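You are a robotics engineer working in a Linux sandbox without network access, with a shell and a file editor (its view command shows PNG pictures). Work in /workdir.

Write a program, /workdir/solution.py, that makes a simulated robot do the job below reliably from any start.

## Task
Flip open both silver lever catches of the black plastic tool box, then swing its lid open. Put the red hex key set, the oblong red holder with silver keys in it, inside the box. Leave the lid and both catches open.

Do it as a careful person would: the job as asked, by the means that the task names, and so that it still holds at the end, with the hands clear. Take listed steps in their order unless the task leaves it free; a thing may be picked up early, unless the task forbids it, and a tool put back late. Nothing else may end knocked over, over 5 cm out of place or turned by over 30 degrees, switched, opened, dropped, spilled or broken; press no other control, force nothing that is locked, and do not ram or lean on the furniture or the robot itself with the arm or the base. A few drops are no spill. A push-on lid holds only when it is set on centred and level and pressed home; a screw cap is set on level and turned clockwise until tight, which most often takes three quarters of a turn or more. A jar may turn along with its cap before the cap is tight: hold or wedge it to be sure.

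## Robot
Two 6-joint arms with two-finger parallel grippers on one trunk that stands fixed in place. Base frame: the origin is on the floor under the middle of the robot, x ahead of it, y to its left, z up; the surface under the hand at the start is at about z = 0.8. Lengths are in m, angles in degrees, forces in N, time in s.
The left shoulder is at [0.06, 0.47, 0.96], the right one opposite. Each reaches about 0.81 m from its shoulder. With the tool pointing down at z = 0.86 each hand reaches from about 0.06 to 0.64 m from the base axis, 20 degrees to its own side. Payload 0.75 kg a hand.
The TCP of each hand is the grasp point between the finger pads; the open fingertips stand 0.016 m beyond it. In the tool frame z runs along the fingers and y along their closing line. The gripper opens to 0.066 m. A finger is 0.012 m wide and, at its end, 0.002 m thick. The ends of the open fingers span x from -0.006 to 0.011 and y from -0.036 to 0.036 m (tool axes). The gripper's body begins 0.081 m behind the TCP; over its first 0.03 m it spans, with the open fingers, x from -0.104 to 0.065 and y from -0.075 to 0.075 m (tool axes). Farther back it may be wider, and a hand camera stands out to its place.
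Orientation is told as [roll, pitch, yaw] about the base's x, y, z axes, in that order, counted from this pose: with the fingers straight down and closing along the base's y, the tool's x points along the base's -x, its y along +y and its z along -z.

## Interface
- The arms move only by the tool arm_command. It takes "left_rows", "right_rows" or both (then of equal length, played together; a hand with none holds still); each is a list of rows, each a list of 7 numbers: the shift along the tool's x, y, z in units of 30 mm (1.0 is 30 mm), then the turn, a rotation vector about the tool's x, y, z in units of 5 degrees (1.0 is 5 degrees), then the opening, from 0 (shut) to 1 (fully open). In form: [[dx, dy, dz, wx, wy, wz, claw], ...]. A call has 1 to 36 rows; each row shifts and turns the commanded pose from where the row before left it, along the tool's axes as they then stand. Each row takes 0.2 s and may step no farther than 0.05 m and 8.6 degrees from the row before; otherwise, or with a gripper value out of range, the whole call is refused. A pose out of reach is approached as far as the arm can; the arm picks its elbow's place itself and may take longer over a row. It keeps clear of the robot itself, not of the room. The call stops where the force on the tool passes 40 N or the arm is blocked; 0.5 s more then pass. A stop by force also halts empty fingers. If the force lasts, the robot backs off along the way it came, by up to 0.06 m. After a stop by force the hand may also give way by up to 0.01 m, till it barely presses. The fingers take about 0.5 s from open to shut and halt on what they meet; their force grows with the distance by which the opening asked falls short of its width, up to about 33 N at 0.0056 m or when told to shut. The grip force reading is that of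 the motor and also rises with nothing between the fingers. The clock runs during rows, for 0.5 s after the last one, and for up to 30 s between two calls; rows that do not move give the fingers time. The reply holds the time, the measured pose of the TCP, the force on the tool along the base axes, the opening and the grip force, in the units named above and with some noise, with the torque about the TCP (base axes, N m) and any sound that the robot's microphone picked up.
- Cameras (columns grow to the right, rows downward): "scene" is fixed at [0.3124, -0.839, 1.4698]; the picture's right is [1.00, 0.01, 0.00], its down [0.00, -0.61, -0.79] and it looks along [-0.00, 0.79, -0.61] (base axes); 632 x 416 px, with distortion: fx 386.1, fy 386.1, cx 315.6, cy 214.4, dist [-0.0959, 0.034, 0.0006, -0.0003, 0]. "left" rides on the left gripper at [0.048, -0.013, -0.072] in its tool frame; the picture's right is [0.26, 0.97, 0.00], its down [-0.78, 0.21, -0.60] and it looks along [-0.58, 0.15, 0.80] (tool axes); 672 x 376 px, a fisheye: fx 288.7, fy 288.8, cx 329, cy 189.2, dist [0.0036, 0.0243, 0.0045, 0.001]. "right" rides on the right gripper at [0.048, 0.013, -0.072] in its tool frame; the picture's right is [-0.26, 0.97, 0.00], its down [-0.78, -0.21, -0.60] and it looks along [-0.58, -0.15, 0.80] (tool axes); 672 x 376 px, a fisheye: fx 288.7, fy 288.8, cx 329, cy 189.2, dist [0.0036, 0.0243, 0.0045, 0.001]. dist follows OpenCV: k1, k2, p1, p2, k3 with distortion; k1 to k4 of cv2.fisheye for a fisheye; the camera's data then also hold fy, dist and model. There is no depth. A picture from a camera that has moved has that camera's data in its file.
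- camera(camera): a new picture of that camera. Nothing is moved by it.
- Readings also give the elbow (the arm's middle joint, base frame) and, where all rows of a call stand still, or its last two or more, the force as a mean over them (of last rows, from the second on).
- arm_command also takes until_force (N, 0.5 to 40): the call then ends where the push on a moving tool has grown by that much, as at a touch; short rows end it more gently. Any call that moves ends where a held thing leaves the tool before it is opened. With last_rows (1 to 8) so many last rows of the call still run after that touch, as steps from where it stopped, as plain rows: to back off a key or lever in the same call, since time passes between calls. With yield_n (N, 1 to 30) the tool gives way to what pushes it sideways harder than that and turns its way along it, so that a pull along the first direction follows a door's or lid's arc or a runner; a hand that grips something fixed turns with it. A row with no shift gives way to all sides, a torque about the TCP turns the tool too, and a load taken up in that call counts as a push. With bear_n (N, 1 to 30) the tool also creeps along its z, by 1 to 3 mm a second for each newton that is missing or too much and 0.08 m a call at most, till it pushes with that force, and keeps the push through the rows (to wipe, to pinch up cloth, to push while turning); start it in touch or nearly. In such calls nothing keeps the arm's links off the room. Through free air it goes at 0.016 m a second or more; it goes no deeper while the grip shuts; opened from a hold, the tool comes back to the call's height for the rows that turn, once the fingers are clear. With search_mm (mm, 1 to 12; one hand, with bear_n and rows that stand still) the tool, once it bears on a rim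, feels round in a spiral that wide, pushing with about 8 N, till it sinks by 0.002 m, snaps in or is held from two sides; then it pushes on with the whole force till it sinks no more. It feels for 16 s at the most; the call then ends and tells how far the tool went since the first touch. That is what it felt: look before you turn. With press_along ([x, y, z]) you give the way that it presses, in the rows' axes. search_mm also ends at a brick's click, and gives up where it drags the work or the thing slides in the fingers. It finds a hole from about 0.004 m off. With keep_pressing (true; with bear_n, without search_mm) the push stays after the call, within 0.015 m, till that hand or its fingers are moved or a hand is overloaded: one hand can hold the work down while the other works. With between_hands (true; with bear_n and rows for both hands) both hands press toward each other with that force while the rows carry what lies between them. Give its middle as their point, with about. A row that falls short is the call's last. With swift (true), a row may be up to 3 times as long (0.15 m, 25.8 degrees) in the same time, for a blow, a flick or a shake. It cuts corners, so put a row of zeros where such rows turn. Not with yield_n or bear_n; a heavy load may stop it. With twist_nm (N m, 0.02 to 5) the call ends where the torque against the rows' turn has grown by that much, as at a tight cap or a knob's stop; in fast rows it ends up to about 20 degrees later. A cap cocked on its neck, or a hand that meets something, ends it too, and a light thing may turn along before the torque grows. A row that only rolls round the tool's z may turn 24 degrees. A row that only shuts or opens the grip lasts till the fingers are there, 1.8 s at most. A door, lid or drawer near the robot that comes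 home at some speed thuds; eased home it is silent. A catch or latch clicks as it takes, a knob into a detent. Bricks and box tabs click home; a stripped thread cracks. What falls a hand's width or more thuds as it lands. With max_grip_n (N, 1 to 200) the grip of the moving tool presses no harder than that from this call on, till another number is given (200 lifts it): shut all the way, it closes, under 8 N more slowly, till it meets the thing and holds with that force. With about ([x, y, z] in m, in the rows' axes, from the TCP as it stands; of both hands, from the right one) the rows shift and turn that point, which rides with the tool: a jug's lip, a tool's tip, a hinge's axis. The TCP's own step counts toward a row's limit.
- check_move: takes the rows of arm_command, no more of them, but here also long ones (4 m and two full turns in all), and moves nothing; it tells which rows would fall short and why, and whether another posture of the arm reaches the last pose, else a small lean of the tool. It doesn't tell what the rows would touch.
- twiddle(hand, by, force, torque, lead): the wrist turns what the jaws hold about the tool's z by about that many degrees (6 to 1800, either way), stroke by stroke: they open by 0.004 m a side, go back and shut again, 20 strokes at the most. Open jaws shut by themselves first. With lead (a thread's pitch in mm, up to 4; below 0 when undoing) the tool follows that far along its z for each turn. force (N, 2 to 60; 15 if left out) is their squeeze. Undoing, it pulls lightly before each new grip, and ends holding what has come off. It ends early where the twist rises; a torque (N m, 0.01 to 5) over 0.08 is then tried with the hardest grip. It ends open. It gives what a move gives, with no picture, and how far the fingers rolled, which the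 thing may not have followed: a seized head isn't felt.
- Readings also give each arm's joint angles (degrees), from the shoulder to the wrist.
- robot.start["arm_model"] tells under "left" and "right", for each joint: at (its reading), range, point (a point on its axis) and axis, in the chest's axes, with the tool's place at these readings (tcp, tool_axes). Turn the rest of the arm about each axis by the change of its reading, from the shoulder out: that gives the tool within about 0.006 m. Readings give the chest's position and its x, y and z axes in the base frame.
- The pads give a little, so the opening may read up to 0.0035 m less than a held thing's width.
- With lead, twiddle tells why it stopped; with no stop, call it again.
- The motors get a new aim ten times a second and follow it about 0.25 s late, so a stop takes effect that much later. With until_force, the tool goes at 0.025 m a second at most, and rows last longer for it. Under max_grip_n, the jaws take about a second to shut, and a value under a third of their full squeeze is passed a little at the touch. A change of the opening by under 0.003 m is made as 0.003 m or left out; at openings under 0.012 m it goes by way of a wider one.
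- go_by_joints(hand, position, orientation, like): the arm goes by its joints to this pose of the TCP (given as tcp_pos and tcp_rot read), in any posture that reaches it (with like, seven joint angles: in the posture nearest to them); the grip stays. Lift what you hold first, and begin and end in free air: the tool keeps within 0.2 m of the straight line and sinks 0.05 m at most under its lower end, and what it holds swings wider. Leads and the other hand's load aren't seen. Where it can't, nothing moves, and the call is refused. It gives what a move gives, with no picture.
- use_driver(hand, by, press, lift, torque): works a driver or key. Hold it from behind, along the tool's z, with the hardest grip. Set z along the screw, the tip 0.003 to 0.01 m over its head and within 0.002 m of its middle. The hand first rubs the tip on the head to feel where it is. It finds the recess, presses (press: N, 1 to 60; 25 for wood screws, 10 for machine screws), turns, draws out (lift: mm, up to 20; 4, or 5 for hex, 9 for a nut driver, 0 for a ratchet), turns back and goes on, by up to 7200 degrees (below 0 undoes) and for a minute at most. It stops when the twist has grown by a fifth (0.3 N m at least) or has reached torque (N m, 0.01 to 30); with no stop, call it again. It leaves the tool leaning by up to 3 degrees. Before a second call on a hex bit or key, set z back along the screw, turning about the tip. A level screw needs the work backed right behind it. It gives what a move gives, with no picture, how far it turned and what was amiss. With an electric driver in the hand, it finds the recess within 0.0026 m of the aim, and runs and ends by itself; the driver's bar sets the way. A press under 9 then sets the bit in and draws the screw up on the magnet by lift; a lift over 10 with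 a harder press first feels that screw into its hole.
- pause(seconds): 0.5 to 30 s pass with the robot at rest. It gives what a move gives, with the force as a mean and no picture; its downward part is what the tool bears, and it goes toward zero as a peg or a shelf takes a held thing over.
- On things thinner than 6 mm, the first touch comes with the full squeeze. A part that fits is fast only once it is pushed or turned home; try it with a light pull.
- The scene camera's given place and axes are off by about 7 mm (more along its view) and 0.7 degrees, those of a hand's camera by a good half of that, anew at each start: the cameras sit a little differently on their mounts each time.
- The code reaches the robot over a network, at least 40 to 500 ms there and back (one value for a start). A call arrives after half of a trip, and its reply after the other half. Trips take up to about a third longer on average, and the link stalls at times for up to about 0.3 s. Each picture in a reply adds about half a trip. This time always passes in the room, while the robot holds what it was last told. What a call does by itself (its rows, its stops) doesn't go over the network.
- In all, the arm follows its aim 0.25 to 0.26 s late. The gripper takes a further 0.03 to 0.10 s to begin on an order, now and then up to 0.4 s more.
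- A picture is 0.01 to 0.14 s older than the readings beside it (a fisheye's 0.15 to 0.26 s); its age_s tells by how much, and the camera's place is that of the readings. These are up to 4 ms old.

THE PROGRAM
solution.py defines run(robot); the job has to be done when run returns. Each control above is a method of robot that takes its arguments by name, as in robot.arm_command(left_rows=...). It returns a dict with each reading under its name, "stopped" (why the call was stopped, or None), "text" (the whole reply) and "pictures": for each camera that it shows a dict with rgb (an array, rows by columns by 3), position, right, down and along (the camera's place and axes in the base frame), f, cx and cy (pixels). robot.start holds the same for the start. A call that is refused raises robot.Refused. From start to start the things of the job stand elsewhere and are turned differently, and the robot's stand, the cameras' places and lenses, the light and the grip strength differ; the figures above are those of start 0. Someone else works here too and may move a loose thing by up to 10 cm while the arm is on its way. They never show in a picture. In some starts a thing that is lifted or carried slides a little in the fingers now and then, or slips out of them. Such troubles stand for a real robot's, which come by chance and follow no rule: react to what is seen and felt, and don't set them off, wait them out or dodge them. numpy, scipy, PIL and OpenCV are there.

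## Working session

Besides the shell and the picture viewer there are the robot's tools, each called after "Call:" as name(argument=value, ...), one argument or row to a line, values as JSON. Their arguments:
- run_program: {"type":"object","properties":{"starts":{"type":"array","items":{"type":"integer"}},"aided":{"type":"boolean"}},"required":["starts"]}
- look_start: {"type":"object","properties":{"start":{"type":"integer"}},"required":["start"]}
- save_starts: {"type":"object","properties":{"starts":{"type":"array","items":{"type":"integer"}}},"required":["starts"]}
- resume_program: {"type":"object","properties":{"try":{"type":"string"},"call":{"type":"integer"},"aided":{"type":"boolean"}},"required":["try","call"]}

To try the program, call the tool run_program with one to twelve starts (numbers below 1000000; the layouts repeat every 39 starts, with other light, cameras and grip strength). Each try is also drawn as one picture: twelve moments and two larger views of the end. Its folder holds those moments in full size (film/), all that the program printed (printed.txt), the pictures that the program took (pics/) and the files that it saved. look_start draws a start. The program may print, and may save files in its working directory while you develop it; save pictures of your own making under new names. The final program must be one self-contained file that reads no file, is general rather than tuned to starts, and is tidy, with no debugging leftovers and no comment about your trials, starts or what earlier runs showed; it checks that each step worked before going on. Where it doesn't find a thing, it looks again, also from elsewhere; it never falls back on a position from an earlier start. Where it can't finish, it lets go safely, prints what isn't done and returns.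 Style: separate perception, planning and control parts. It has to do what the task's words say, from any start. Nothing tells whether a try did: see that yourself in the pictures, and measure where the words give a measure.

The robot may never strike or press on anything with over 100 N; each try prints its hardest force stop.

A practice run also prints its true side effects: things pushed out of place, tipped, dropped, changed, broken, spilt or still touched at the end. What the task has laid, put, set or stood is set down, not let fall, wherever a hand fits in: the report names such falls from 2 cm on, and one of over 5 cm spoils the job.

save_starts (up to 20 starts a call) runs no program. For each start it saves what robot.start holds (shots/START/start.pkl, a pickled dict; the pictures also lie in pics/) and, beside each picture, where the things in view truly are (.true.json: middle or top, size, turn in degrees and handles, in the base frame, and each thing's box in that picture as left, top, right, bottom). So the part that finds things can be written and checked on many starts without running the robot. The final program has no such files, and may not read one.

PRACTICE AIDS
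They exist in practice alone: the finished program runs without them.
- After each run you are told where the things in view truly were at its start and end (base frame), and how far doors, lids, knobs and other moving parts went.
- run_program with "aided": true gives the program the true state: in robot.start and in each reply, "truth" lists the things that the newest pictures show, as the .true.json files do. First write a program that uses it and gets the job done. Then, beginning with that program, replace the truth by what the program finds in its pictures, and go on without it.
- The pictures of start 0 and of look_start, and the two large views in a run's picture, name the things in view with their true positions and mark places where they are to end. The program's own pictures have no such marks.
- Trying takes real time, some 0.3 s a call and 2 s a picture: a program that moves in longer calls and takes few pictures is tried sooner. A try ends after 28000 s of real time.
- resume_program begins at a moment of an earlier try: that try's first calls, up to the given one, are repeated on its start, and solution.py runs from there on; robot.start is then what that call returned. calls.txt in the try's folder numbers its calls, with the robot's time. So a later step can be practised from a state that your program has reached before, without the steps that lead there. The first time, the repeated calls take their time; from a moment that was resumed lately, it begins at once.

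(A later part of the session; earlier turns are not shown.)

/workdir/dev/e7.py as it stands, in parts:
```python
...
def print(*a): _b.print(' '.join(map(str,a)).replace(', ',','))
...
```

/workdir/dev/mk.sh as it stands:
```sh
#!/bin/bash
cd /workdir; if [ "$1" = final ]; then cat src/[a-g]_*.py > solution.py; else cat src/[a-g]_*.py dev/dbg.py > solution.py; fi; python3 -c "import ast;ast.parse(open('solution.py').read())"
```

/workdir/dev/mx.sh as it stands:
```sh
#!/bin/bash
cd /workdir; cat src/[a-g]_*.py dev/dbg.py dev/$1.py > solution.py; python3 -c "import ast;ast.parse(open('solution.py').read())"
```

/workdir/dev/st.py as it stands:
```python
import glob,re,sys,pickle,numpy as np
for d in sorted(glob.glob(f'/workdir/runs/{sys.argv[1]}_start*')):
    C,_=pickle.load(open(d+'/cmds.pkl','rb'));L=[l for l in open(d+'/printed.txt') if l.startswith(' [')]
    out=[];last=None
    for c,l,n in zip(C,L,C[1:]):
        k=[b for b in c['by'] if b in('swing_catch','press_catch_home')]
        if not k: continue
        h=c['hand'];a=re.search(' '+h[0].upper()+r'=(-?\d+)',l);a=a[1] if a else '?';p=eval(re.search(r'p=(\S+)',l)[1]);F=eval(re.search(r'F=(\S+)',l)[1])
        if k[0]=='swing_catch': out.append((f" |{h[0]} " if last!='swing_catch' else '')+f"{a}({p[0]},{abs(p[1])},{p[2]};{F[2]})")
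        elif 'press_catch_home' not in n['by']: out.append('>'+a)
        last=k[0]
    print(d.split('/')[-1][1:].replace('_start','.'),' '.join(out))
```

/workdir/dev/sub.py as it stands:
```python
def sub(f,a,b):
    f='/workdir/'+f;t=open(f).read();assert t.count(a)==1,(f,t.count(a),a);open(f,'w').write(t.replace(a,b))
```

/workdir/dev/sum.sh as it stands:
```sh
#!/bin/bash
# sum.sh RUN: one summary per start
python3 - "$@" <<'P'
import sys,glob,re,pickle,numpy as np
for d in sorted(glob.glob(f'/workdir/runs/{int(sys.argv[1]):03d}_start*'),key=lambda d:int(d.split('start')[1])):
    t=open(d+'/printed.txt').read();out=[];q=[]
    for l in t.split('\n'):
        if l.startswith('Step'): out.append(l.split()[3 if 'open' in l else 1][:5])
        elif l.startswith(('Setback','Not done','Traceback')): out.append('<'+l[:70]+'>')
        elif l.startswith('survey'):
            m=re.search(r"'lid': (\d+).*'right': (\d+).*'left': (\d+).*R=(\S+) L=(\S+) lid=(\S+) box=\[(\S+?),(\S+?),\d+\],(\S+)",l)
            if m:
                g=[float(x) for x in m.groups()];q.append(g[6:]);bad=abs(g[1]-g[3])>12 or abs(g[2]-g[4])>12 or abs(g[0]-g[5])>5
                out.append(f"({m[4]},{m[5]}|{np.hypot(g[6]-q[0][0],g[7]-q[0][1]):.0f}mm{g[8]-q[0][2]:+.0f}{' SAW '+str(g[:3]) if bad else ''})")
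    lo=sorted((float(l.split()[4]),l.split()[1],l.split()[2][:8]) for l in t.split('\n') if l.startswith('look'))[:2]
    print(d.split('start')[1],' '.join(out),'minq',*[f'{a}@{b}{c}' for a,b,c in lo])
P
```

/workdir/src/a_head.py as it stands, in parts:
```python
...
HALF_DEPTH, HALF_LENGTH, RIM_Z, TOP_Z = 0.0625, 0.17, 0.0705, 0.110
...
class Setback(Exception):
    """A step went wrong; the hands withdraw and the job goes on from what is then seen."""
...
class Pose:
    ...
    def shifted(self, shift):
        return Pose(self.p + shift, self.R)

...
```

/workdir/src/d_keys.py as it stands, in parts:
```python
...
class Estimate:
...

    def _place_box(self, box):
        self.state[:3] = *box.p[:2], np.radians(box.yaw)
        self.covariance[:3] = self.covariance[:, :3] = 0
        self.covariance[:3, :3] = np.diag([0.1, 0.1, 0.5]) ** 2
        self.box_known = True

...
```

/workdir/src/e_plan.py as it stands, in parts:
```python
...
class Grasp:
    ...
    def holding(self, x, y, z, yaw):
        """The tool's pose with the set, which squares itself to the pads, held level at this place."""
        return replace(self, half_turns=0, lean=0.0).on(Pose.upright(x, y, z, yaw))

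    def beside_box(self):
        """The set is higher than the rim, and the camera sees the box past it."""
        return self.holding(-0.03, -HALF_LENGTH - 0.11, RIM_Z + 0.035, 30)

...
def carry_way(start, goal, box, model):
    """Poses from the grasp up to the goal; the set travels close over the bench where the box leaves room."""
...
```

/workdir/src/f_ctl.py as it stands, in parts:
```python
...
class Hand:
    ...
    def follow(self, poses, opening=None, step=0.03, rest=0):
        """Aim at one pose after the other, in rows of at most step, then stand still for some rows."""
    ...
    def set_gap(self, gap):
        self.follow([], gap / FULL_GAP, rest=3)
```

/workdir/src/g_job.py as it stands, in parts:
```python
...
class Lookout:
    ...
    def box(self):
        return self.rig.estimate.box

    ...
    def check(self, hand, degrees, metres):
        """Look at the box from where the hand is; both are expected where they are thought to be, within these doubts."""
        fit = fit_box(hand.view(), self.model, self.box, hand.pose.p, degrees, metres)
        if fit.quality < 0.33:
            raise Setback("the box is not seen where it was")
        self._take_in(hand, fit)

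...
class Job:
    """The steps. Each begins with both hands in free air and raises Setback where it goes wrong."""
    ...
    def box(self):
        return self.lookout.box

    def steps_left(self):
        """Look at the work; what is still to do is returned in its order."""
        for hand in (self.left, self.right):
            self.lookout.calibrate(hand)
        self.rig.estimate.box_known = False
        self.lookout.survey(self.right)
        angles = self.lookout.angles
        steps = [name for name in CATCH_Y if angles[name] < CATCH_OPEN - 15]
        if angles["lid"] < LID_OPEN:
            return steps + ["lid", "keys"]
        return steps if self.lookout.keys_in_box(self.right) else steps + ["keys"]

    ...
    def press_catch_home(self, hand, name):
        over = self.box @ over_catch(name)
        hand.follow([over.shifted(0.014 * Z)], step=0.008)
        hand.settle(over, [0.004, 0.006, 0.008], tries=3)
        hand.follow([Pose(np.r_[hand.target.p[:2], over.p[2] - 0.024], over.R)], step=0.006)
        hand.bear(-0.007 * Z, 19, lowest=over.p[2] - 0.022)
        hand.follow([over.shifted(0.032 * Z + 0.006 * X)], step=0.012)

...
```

```bash
cd /workdir/dev && awk '/Step: open the lid/{f=1} f' ../runs/026_start20/printed.txt | head -32 | sed 's/ R=80 L=80//; s/hex=.*//; s/g=[0-9.]* //' | cut -c1-130
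```

```text
Step: open the lid
 [212.6 r9] p=[-120,-9,98] lag=[1,3,6] F=[0,-12,2] lid=-0 box=[406,-92,837],-90 
look 17 open_lid r 0.69 181 box [418,-88] -0.1 moved [-2,-2,-6] [0.0,-0.2,0.1] local [-1,-1,-3] [0,0,0]
 [214.4 r5] p=[-92,-3,60] lag=[2,5,5] F=[-5,-11,3] lid=-0 box=[406,-92,837],-90 
look 18 open_lid r 0.67 137 box [419,-87] 0.0 moved [0,0,0] [-0.1,0.1,-0.2] local [0,0,-2] [0,0,0]
 [216.2 r3] p=[-92,-2,60] lag=[2,4,6] F=[-3,-11,4] lid=-0 box=[406,-92,837],-90 
 [217.5 r4] p=[-68,-1,61] lag=[4,6,5] F=[-6,-10,4] lid=-0 box=[408,-91,837],-90 
 [218.5 r2] p=[-66,0,60] lag=[4,6,5] F=[-7,-13,5] lid=-0 box=[411,-90,837],-90 
 [219.4 r2] p=[-66,0,60] lag=[4,6,14] F=[-3,-7,-4] lid=0 box=[411,-90,837],-90 
 [220.4 r2] p=[-67,0,60] lag=[4,6,22] F=[-1,-1,-10] lid=0 box=[411,-90,837],-90 
 [221.3 r2] p=[-65,1,67] lag=[3,5,23] F=[-2,-2,-11] lid=3 box=[412,-90,837],-90 
 [222.3 r2] p=[-65,1,74] lag=[3,5,23] F=[0,-2,-10] lid=6 box=[412,-90,837],-90 
 [223.3 r2] p=[-64,1,86] lag=[2,4,22] F=[1,2,-10] lid=11 box=[412,-90,837],-90 
 [224.2 r2] p=[-62,0,98] lag=[3,4,22] F=[0,-2,-10] lid=15 box=[412,-90,837],-90 
 [225.2 r2] p=[-58,1,109] lag=[5,3,23] F=[-1,-3,-10] lid=20 box=[413,-89,837],-90 
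 [226.4 r3] p=[-50,1,124] lag=[4,2,22] F=[-3,0,-9] lid=27 box=[413,-89,837],-90 
 [227.3 r2] p=[-44,1,134] lag=[4,1,21] F=[-3,1,-8] lid=32 box=[414,-89,837],-90 
 [228.3 r2] p=[-35,0,143] lag=[4,1,22] F=[-2,1,-8] lid=37 box=[415,-89,837],-90 
 [229.2 r2] p=[-26,0,153] lag=[3,1,22] F=[-4,2,-8] lid=42 box=[416,-89,837],-90 
 [230.2 r2] p=[-18,-1,162] lag=[3,1,23] F=[-2,1,-7] lid=47 box=[416,-89,837],-90 
 [231.2 r2] p=[-7,-1,170] lag=[2,3,24] F=[-2,1,-8] lid=54 box=[416,-89,837],-90 
 [232.2 r2] p=[4,1,182] lag=[2,2,20] F=[-3,-2,-6] lid=60 box=[416,-89,837],-90 
 [233.2 r2] p=[15,-1,188] lag=[2,3,16] F=[-5,-5,-4] lid=66 box=[416,-89,837],-90 
 [234.1 r2] p=[26,0,196] lag=[3,3,8] F=[-8,-12,0] lid=73 box=[416,-89,837],-90 
 [235.3 r3] p=[40,0,191] lag=[3,3,8] F=[-8,-12,0] lid=105 box=[414,-89,837],-90 
 [236.2 r2] p=[53,0,194] lag=[3,3,7] F=[-10,-12,0] lid=105 box=[414,-89,837],-90 
 [237.2 r2] p=[66,0,194] lag=[2,3,7] F=[-10,-11,-2] lid=105 box=[414,-89,837],-90 
 [238.2 r2] p=[79,0,194] lag=[2,3,7] F=[-10,-13,-1] lid=105 box=[414,-89,837],-90 
 [239.3 r3] p=[-1,-1,194] lag=[-2,0,18] F=[8,14,-1] lid=105 box=[414,-89,837],-90 
 [241.7 r9] p=[-108,-241,249] lag=[-1,0,10] F=[0,1,-8] lid=105 box=[414,-89,837],-90 
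 [243.8 r8] p=[-164,-105,180] lag=[1,5,4] F=[-2,-4,2] lid=105 box=[414,-89,837],-90 
look 19 _survey r 0.63 200 box [426,-85] 0.6 moved [-8,0,5] [-0.2,-0.3,-0.4] local [0,0,3] [0,0,0]
```

```bash
cd /workdir/dev && cat > x_drop.py <<'P'

_lay=Job.lay_keys_in_box;_done=[]
def _laid(self,hand,grasp):
    if _done: return _lay(self,hand,grasp)
    _done.append(1)
    beside=self.box@grasp.beside_box()
    hand.follow(carry_way(hand.pose, beside.shifted(0.016 * Z), self.box, self.lookout.model), step=0.02, rest=2)
    self.lookout.check(hand, 2.0, 0.008)
    y={40:-.162,45:-.145,50:-.12}[round(self.box.p[0]*20-.15)*5]
    hand.follow([self.box@grasp.holding(0,y,RIM_Z+.04,75)],step=.02,rest=2)
    hand.set_gap(.066)
    raise Setback('experiment')
Job.lay_keys_in_box=_laid
P
./mx.sh x_drop
```

```text
(no output)
```

Call:
run_program(
  starts=[9,8,37],
  aided=true,
)

```text
start 9: the program ran to its end; ended at 286 s after 148 calls; force stops 0; side effects: hex set was dropped, not set down; hex key set was let fall 8 cm into its place; picture: runs/027_start9/film.png
truly, at the start (base frame, m): left tool box catch middle [0.328, 0.045, 0.865], turned to 0.0 degrees (shut 0.0, open 80.0); right tool box catch middle [0.328, -0.145, 0.865], turned to 0.0 degrees (shut 0.0, open 80.0); tool box lid middle [0.398, -0.05, 0.9], turned to -0.0 degrees (shut 0.0, open 105.0); hex key set middle [0.426, -0.399, 0.814], turned 15.0 degrees; tool box middle [0.4, -0.05, 0.837], turned -90.0 degrees; spoke nipple middle [0.518, -0.414, 0.803], turned 151.0 degrees; spoke middle [0.539, 0.018, 0.802], turned 4.0 degrees; spoke middle [0.554, 0.047, 0.802], turned 5.0 degrees; spoke middle [0.567, 0.029, 0.802], turned 4.0 degrees; spoke middle [0.581, 0.036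, 0.802], turned 177.0 degrees; spoke middle [0.595, 0.028, 0.802], turned 177.0 degrees
truly, at the end (base frame, m): left tool box catch middle [0.316, 0.044, 0.84], turned to 80.0 degrees (shut 0.0, open 80.0); right tool box catch middle [0.317, -0.146, 0.84], turned to 80.0 degrees (shut 0.0, open 80.0); tool box lid middle [0.519, -0.05, 0.926], turned to 105.0 degrees (shut 0.0, open 105.0); hex key set middle [0.421, -0.055, 0.818], turned -96.0 degrees; tool box top [0.409, -0.051, 0.804], turned -90.0 degrees; tool box middle [0.408, -0.051, 0.837], turned -90.0 degrees; shop rag middle [0.575, 0.452, 0.801], its own corners [[0.471, 0.494, 0.801], [0.472, 0.494, 0.803], [0.671, 0.503, 0.802], [0.67, 0.506, 0.801]], 52% lying open; spoke middle [0.498, 0.044, 0.802], turned 176.0 degrees; spoke key middle [0.583, -0.532, 0.804], turned 30.0 degrees
truly, parts that move: left tool box catch turns from 0 (shut) to 80 (open) degrees: 0 at the start, 0 to 80 on the way, 80 at the end; right tool box catch turns from 0 (shut) to 80 (open) degrees: 0 at the start, 0 to 80 on the way, 80 at the end; tool box lid turns from 0 (shut) to 105 (open) degrees: -0 at the start, -0 to 105 on the way, 105 at the end; kitchen scale tare button slides from 0 (shut) to 2 (open) mm: -0 at the start, -0 to -0 on the way, -0 at the end

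start 8: the program ran to its end; ended at 262 s after 135 calls; force stops 0; side effects: hex set was dropped, not set down; hex key set was let fall 10 cm into its place; picture: runs/027_start8/film.png
truly, at the start (base frame, m): left tool box catch middle [0.378, 0.045, 0.865], turned to 0.0 degrees (shut 0.0, open 80.0); right tool box catch middle [0.378, -0.145, 0.865], turned to 0.0 degrees (shut 0.0, open 80.0); tool box lid middle [0.448, -0.05, 0.9], turned to -0.0 degrees (shut 0.0, open 105.0); hex key set middle [0.328, -0.38, 0.814], turned -113.0 degrees; tool box middle [0.45, -0.05, 0.837], turned -90.0 degrees; spoke middle [0.548, 0.044, 0.802], turned 176.0 degrees; spoke middle [0.562, 0.034, 0.802], turned 4.0 degrees; spoke middle [0.576, 0.035, 0.802], turned 177.0 degrees; spoke middle [0.589, 0.018, 0.802], turned 4.0 degrees; spoke middle [0.604, 0.047, 0.802], turned 5.0 degrees
truly, at the end (base frame, m): left tool box catch middle [0.367, 0.044, 0.84], turned to 80.0 degrees (shut 0.0, open 80.0); right tool box catch middle [0.367, -0.146, 0.84], turned to 80.0 degrees (shut 0.0, open 80.0); tool box lid middle [0.569, -0.051, 0.926], turned to 105.0 degrees (shut 0.0, open 105.0); hex key set middle [0.469, -0.096, 0.818], turned 50.0 degrees; tool box top [0.459, -0.051, 0.804], turned -90.0 degrees; tool box middle [0.459, -0.051, 0.837], turned -90.0 degrees
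truly, parts that move: left tool box catch turns from 0 (shut) to 80 (open) degrees: 0 at the start, 0 to 80 on the way, 80 at the end; right tool box catch turns from 0 (shut) to 80 (open) degrees: 0 at the start, 0 to 80 on the way, 80 at the end; tool box lid turns from 0 (shut) to 105 (open) degrees: -0 at the start, -0 to 105 on the way, 105 at the end; kitchen scale tare button slides from 0 (shut) to 2 (open) mm: -0 at the start, -0 to -0 on the way, -0 at the end

start 37: the program ran to its end; ended at 225 s after 134 calls; force stops 0; side effects: hex key set was let fall 5 cm into its place; picture: runs/027_start37/film.png
truly, at the start (base frame, m): left tool box catch middle [0.428, 0.045, 0.865], turned to 0.0 degrees (shut 0.0, open 80.0); right tool box catch middle [0.428, -0.145, 0.865], turned to 0.0 degrees (shut 0.0, open 80.0); tool box lid middle [0.498, -0.05, 0.9], turned to -0.0 degrees (shut 0.0, open 105.0); hex key set middle [0.456, -0.399, 0.814], turned 76.0 degrees; tool box middle [0.5, -0.05, 0.837], turned -90.0 degrees
truly, at the end (base frame, m): left tool box catch middle [0.412, 0.043, 0.84], turned to 80.0 degrees (shut 0.0, open 80.0); right tool box catch middle [0.411, -0.147, 0.84], turned to 80.0 degrees (shut 0.0, open 80.0); tool box lid middle [0.613, -0.053, 0.926], turned to 105.0 degrees (shut 0.0, open 105.0); hex key set middle [0.498, -0.144, 0.818], turned 52.0 degrees; tool box top [0.503, -0.053, 0.804], turned -90.0 degrees; tool box middle [0.503, -0.053, 0.837], turned -90.0 degrees
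truly, parts that move: left tool box catch turns from 0 (shut) to 80 (open) degrees: 0 at the start, 0 to 80 on the way, 80 at the end; right tool box catch turns from 0 (shut) to 80 (open) degrees: 0 at the start, 0 to 80 on the way, 80 at the end; tool box lid turns from 0 (shut) to 105 (open) degrees: -0 at the start, -0 to 105 on the way, 105 at the end; kitchen scale tare button slides from 0 (shut) to 2 (open) mm: -0 at the start, -0 to -0 on the way, -0 at the end
```

```bash
cd /workdir && dev/sum.sh 27; python3 dev/st.py 027
```

```text
8 (0,0|0mm+0) right (0,0|0mm+0) (80,0|3mm+0) left (80,80|4mm+0) lid (80,80|7mm+0) put <Setback: experiment> (80,80|9mm+0) minq 0.52@10reach_be 0.55@6reach_be
9 (0,0|0mm+0) right (0,0|0mm+0) (80,0|4mm+1) left (80,80|6mm+0) lid (80,80|8mm+0) put <Setback: the hex key set is not seen where it was> (80,80|8mm+0) put <Setback: experiment> (80,80|8mm+0) minq 0.4@26_laid 0.47@6reach_be
37 (0,0|0mm+0) right (0,0|0mm+0) (80,0|3mm+0) left (80,80|4mm+0) lid (80,80|4mm+0) put <Setback: experiment> (80,80|4mm+0) minq 0.52@10reach_be 0.53@9reach_be
27.37  |r 27(-72,104,51;2) 65(-77,104,45;11) >80  |l 26(-72,101,53;4) 63(-77,103,46;11) >80
27.8  |r 26(-71,104,51;4) 80(-83,95,44;10) >80  |l 25(-71,102,52;3) 80(-82,96,46;10) >80
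27.9  |r 25(-71,104,51;4) 80(-83,93,46;11) >80  |l 24(-71,102,53;6) 80(-82,95,46;11) >80
```

```bash
cd /workdir/dev && python3 - <<'P'
from sub import sub
sub('src/g_job.py','''        self.rig.estimate.box_known = False
''','''        self.rig.estimate.forget_box()
''')
sub('src/d_keys.py','''    def _place_box(self, box):''','''    def forget_box(self):
        """The next sighting places the box anew, since the work may have shifted it."""
        self.box_known = False

    def _place_box(self, box):''')
sub('src/g_job.py','''over.shifted(0.032 * Z + 0.006 * X)''','''over.shifted(self.box.R @ [0.006, 0, 0.032])''')
P
./mk.sh final; cd ..; awk 'length>120{print FILENAME": "FNR": "length": "substr($0,1,70)}' src/*.py; python3 -m pyflakes solution.py 2>&1 | head; python3 - <<'P'
import ast,re
t=open('/workdir/solution.py').read();T=ast.parse(t);names=set()
for n in ast.walk(T):
    if isinstance(n,(ast.FunctionDef,ast.ClassDef)): names.add(n.name)
    if isinstance(n,ast.Name) and isinstance(n.ctx,ast.Store): names.add(n.id)
    if isinstance(n,ast.Attribute) and isinstance(n.ctx,ast.Store): names.add(n.attr)
    if isinstance(n,ast.alias): names.add(n.asname or n.name)
print([n for n in names if len(re.findall(r'\b'+n+r'\b',t))<2]);print(len(t.split('\n')))
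P
cat src/g_job.py
```

```text
src/c_box.py: 108: 121:     """Places on the bench, catches toward the robot, where a dark blo
src/g_job.py: 29: 124:             hand.follow([rest_pose(hand.side), Pose(np.array([x, hand.
src/g_job.py: 43: 122:         """Look at the box from where the hand is; both are expected w
python3.13: No module named pyflakes
['run', '__call__', '__matmul__']
1376


# ======================================================================================
# Control: looking at the work
# ======================================================================================

class Lookout:
    """Keeps track of the box and the key set, and of the hands' errors on the way."""

    def __init__(self, rig):
        self.rig = rig
        self.angles = {"lid": 0, "right": 0, "left": 0}
        self.last_seen = None

    @property
    def box(self):
        return self.rig.estimate.box

    @property
    def model(self):
        return box_model(**self.angles)

    def calibrate(self, hand):
        """Measure, once, how the hand's camera sits, from its own open fingers seen against the bench."""
        if hand.mount is not hand.given_mount:
            return
        views = [hand.first_view]
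        for x, y, pitch in ((0.36, 0.36, 20), (0.40, 0.44, 25), (0.38, 0.30, 30)):
            hand.follow([rest_pose(hand.side), Pose(np.array([x, hand.side * y, 1.02]), tool_axes(pitch=pitch))], 1, rest=2)
            views.append(hand.view())
            fit = fit_mount(views, hand.given_mount)
            if fit.quality > 0.6:
                break
        if fit.quality > 0.4:
            hand.mount = fit.pose
        hand.follow([rest_pose(hand.side)])

    def _take_in(self, hand, fit):
        hand.locate(fit.pose)
        self.last_seen = self.box

    def check(self, hand, degrees, metres):
        """Look at the box from where the hand is; both are expected where they are thought to be, within these doubts."""
        fit = fit_box(hand.view(), self.model, self.box, hand.pose.p, degrees, metres)
        if fit.quality < 0.33:
            raise Setback("the box is not seen where it was")
        self._take_in(hand, fit)

    def _stations(self):
        """Places over which to look for the box: where it was, where the scene camera sees it, along the bench."""
        if self.last_seen is not None:
            yield self.last_seen
        view = self.rig.view("scene")
        fit = search_box(view, self.model, 0.7)
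        if fit.quality > 0.4:
            box = view.pose @ fit.pose.inverse()
            yield Pose.upright(*on_level(view.pose.p, box.p[None] - view.pose.p, BENCH_Z)[0], BENCH_Z, box.yaw)
        for x, y in ((0.45, -0.10), (0.42, 0.05), (0.48, -0.25)):
            yield Pose.upright(x, y, BENCH_Z, 0)

    def survey(self, hand):
        """Find the box and read the angles of its lid and catches."""
        for station in self._stations():
            hand.follow([station @ overview_pose(hand.side)], 1, rest=2)
            view = hand.view()
            lids = (0, LID_OPEN) if any(self.angles.values()) else (0,)
            fits = {lid: search_box(view, box_model(**{**self.angles, "lid": lid}), 2.5, [station]) for lid in lids}
            lid = max(fits, key=lambda angle: fits[angle].merit)
            if fits[lid].quality > 0.38:
                self._take_in(hand, fits[lid])
                in_box = replace(view, pose=fits[lid].pose)
                self.angles = {"lid": lid, **{name: catch_angle(in_box, name) for name in CATCH_Y}}
                return
        raise Setback("the box is not found")

    def keys_in_box(self, hand):
        hand.follow([self.box @ inside_view_pose()], 1, rest=2)
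        self.check(hand, 2.0, 0.008)
        view = hand.view()
        keys = find_keys(replace(view, clear=view.clear * self._opening_in(view)), BENCH_Z + FLOOR_Z)
        return keys is not None

    def _opening_in(self, view):
        """1 where the view looks into the open box."""
        corners = [[s * HALF_DEPTH, t * HALF_LENGTH, RIM_Z] for s, t in ((-1, -1), (-1, 1), (1, 1), (1, -1))]
        rim = np.vstack([spaced(a, b, 20) for a, b in zip(corners, corners[1:] + corners[:1])])
        return cv2.fillPoly(np.zeros_like(view.clear), [np.int32(view.pixels(self.box(rim)))], 1)

    def search_keys(self, hand):
        """Look over the bench till the set is seen whole; failing that, the fullest sighting is taken."""
        sightings = []
        for pose in search_poses():
            hand.follow([pose], 1, rest=2)
            keys = find_keys(hand.view(), BENCH_Z)
            if keys is not None and keys.share_seen > 0.9:
                return keys.pose
            sightings.append(keys)
        sightings.append(find_keys(self.rig.view("scene"), BENCH_Z))
        if not any(sightings):
            raise Setback("the hex key set is not found")
        return max(filter(None, sightings), key=lambda keys: keys.share_seen).pose


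# ======================================================================================
# Control: the steps of the job
# ======================================================================================

class Job:
    """The steps. Each begins with both hands in free air and raises Setback where it goes wrong."""

    STEPS = {"right": "open the right catch", "left": "open the left catch",
             "lid": "open the lid", "keys": "put the hex key set in the box"}

    def __init__(self, robot):
        self.rig = Rig(robot)
        self.right, self.left = self.rig.hands["right"], self.rig.hands["left"]
        self.lookout = Lookout(self.rig)

    @property
    def box(self):
        return self.lookout.box

    def steps_left(self):
        """Look at the work; what is still to do is returned in its order."""
        for hand in (self.left, self.right):
            self.lookout.calibrate(hand)
        self.rig.estimate.forget_box()
        self.lookout.survey(self.right)
        angles = self.lookout.angles
        steps = [name for name in CATCH_Y if angles[name] < CATCH_OPEN - 15]
        if angles["lid"] < LID_OPEN:
            return steps + ["lid", "keys"]
        return steps if self.lookout.keys_in_box(self.right) else steps + ["keys"]

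    def do(self, step):
        if step in CATCH_Y:
            self.open_catch(step)
        elif step == "lid":
            self.open_lid()
        else:
            self.stow_keys()

    def open_catch(self, name):
        hand, holder = (self.right, self.left) if name == "right" else (self.left, self.right)
        if holder is self.left:
            self.right.follow([rest_pose(self.right.side)])
            self.lookout.survey(self.left)
        hand.change_posture(sideways_rest_pose(hand.side), WRIST_UP)
        if self.lookout.angles["lid"] == 0:
            self.hold_box(holder)
        hand.follow([self.box @ sideways_view_pose(name)], PRY_GAP / FULL_GAP, rest=2)
        self.lookout.check(hand, 2.5, 0.010)
        if self.lookout.angles[name] < 35:
            self.reach_behind_catch(hand, name)
            self.swing_catch(hand, name)
        else:
            hand.settle(self.box @ over_catch(name).shifted(0.035 * Z), 0.004)
        self.press_catch_home(hand, name)
        self.lookout.angles[name] = CATCH_OPEN

    def hold_box(self, hand):
        """Bear down on the lid, since the box is too light to stay put by itself."""
        press = press_pose(self.box, hand.side)
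        down = -Z - 0.2 * unit(press.R[:, 2] * [1, 1, 0])
        hand.follow([press.shifted(0.09 * Z), press.shifted(0.03 * Z)], 0, rest=1)
        hand.creep(press.shifted(0.002 * Z))
        hand.push(0.022 * down)
        hand.bear(0.008 * down, 26)
        if abs(hand.pose.p[2] - press.p[2]) > 0.018:
            raise Setback("the lid is not under the fingers")

    def reach_behind_catch(self, hand, name):
        mouth = pry_pose(name, depth=-0.010)
        hand.creep(self.box @ backed_off(mouth, 0.035).shifted(-0.010 * X), step=0.02, rest=2)
        self.lookout.check(hand, 1.2, 0.005)
        hand.creep(self.box @ mouth.shifted(-0.006 * X), rest=2)
        self.lookout.check(hand, 0.8, 0.003)
        hand.settle(self.box @ mouth, [0.0012, 0.003, 0.002])
        hand.creep(self.box @ pry_pose(name, depth=0.002), step=0.005)
        hand.creep(self.box @ pry_pose(name), step=0.005, rest=1)

    def swing_catch(self, hand, name):
        trail = (hand.target.p - hand.pose.p) * [0, 1, 1]
        hand.follow([(self.box @ pose).shifted(trail) for pose in pry_twist(name)], rest=1)
        if np.linalg.norm(hand.pose.change_to(hand.target)[:3]) > np.radians(20):
            raise Setback(f"the {name} catch does not give")
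        hand.follow([self.box @ pose for pose in pry_swing(name)], step=0.004, rest=1)

    def press_catch_home(self, hand, name):
        over = self.box @ over_catch(name)
        hand.follow([over.shifted(0.014 * Z)], step=0.008)
        hand.settle(over, [0.004, 0.006, 0.008], tries=3)
        hand.follow([Pose(np.r_[hand.target.p[:2], over.p[2] - 0.024], over.R)], step=0.006)
        hand.bear(-0.007 * Z, 19, lowest=over.p[2] - 0.022)
        hand.follow([over.shifted(self.box.R @ [0.006, 0, 0.032])], step=0.012)

    def open_lid(self):
        hand, under_lip = self.right, lid_hook(-3)
        hand.follow([self.box @ under_lip.shifted([-0.05, 0, 0.05])], 1, rest=2)
        self.lookout.check(hand, 2.0, 0.008)
        hand.settle(self.box @ under_lip.shifted([-0.025, 0, 0]), 0.004)
        self.lookout.check(hand, 1.5, 0.004)
        hand.set_gap(0.033)
        hand.settle(self.box @ under_lip, [0.002, 0.008, 0.003])
        for _ in range(6):
            if hand.pose.p[2] > (self.box @ lid_hook(2)).p[2]:
                break
            hand.push(0.008 * Z)
        for angle in np.arange(8, LID_OPEN - 6, 6):
            hand.creep(self.box @ lid_hook(angle), step=0.007)
        hand.follow([hand.pose.shifted(self.box.R @ [-0.08, 0, 0.02])])
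        self.lookout.angles["lid"] = LID_OPEN

    def stow_keys(self):
        hand = self.right
        grasp = self.pick_keys(hand)
        taken_at = hand.pose
        try:
            self.lay_keys_in_box(hand, grasp)
        except Setback:
            if hand.is_loaded:
                self.put_back(hand, taken_at)
            raise

    def close_in_on_keys(self, hand):
        """Come down over the set, looking from afar and from near by; its pose and the grasp are returned."""
        keys = self.lookout.search_keys(hand)
        distance = FAR_LOOK
        for _ in range(6):
            if distance == FAR_LOOK:
                grasp = choose_grasp(keys, self.box, self.lookout.model)
                above = grasp.viewing(keys, FAR_LOOK)
                hand.follow([at_height(hand.pose, BENCH_Z + 0.24), at_height(above, BENCH_Z + 0.24), above], 1, rest=2)
            else:
                hand.creep(grasp.viewing(keys, NEAR_LOOK), step=0.02, rest=2)
            sighting = find_keys(hand.view(), BENCH_Z)
            if sighting is None:
                raise Setback("the hex key set is not seen where it was")
            turned = wrap(sighting.pose.yaw - keys.yaw, 180)
            as_expected = np.linalg.norm(sighting.pose.p - keys.p) < 0.25 * distance and abs(turned) < 12
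            keys = Pose.upright(*sighting.pose.p, keys.yaw + turned)
            if as_expected and distance == NEAR_LOOK:
                return keys, grasp
            distance = NEAR_LOOK if as_expected else FAR_LOOK
        raise Setback("the hex key set does not keep its place")

    def pick_keys(self, hand):
        """Take the set across its width; the grasp is returned."""
        keys, grasp = self.close_in_on_keys(hand)
        goal = grasp.on(keys)
        hand.settle(backed_off(goal, 0.032), [0.004, 0.004, 0.008], tries=3)
        hand.settle(goal, [0.006, 0.006, 0.003], tries=2)
        hand.set_gap(0)
        if not 0.022 < hand.gap < 0.042:
            raise Setback("the hex key set is not between the fingers")
        return grasp

    def lay_keys_in_box(self, hand, grasp):
        beside, above = self.box @ grasp.beside_box(), grasp.inside_box(RIM_Z + 0.03)
        hand.follow(carry_way(hand.pose, beside.shifted(0.016 * Z), self.box, self.lookout.model), step=0.02, rest=2)
        self.lookout.check(hand, 2.0, 0.008)
        hand.follow([self.box @ above.shifted(0.010 * Z)], step=0.02, rest=2)
        self.lookout.check(hand, 1.5, 0.005)
        hand.settle(self.box @ grasp.inside_box(RIM_Z + 0.015), [0.004, 0.008, 0.008], tries=3)
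        place = self.box @ grasp.inside_box()
        hand.creep(place.shifted(0.02 * Z))
        hand.creep(place.shifted(-0.004 * Z), step=0.007, rest=1)
        hand.bear(-0.006 * Z, 12, tries=3)
        if hand.pose.p[2] > place.p[2] + 0.025:
            raise Setback("the hex key set does not reach the box's floor")
        hand.relax()
        hand.set_gap(hand.gap + 0.012)

    def put_back(self, hand, taken_at):
        height = BENCH_Z + RIM_Z + 0.08
        hand.follow([at_height(hand.pose, height), at_height(taken_at, height)])
        hand.creep(taken_at.shifted(0.03 * Z), step=0.02)
        hand.creep(taken_at.shifted(-0.005 * Z), step=0.007, rest=1)

    def withdraw(self):
        """Let go of everything and bring both hands to rest, a prying hand first."""
        for hand in sorted((self.right, self.left), key=lambda hand: not hand.wrist_is_up):
            rest = rest_pose(hand.side)
            if np.linalg.norm(hand.pose.p - rest.p) < 0.03:
                continue
            if hand.pose.p[2] < BENCH_Z + 0.18:
                self.draw_clear(hand)
            if hand.wrist_is_up:
                hand.follow([sideways_rest_pose(hand.side)])
                hand.change_posture(rest, WRIST_DOWN)
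            hand.follow([rest], 1)

    def draw_clear(self, hand):
        """Back the hand out of the work; a prying hand leaves the way it came, which keeps its wrist bent."""
        hand.relax()
        if hand.is_loaded:
            hand.set_gap(min(hand.gap + 0.012, FULL_GAP))
        back = backed_off(hand.pose, 0.045)
        if hand.wrist_is_up:
            clear = self.box @ sideways_view_pose(hand.name)
        else:
            clear = at_height(back, max(back.p[2], BENCH_Z + 0.21))
        hand.follow([back, clear], step=0.015)


def run(robot):
    job = Job(robot)
    steps, tries = list(Job.STEPS), collections.Counter()
    for _ in range(24):
        try:
            job.withdraw()
            steps = job.steps_left()
            if not steps or tries[steps[0]] == 7:
                break
            tries[steps[0]] += 1
            print("Step:", Job.STEPS[steps[0]])
            job.do(steps[0])
        except Setback as setback:
            print("Setback:", setback)
    for _ in range(3):
        try:
            job.withdraw()
            break
        except Setback as setback:
            print("Setback:", setback)
    print("Not done: " + "; ".join(Job.STEPS[step] for step in steps) if steps else "The job is done.")
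```

```bash
cd /workdir; ls; ls dev dev/src 2>/dev/null | head -100; cat dev/mk.sh; wc -l solution.py
```

```text
dev
old
pics
runs
shots
solution.py
src
start0
view
dev:
arm.py
b1.py
b2.py
b3.py
ba.py
base.py
boxm.py
cam.py
cams003.pkl
crop.py
dbg.py
e1.py
e10.py
e2.py
e3.py
e4.py
e5.py
e6.py
e7.py
e8.py
e9.py
edge.py
fing.py
fing2.py
fit1.py
i1.py
ik.py
ik2.py
jo.pkl
jo.py
jo2.pkl
jo2.py
lib.py
log.sh
mk.sh
mont.py
mounts.pkl
mx.sh
o1.py
o2.py
ov1.py
p.sh
p1.py
p2.py
r1.py
st.py
sub.py
sum.sh
summ.py
t1.py
t2.py
t3.py
t4.py
t_handle.py
t_scene.py
v1.py
v2.py
v3.py
v4.py
v5.py
x1.py
x2.py
x3.py
x_drop.py
x_partial.py
#!/bin/bash
cd /workdir; if [ "$1" = final ]; then cat src/[a-g]_*.py > solution.py; else cat src/[a-g]_*.py dev/dbg.py > solution.py; fi; python3 -c "import ast;ast.parse(open('solution.py').read())"
1375 solution.py
```

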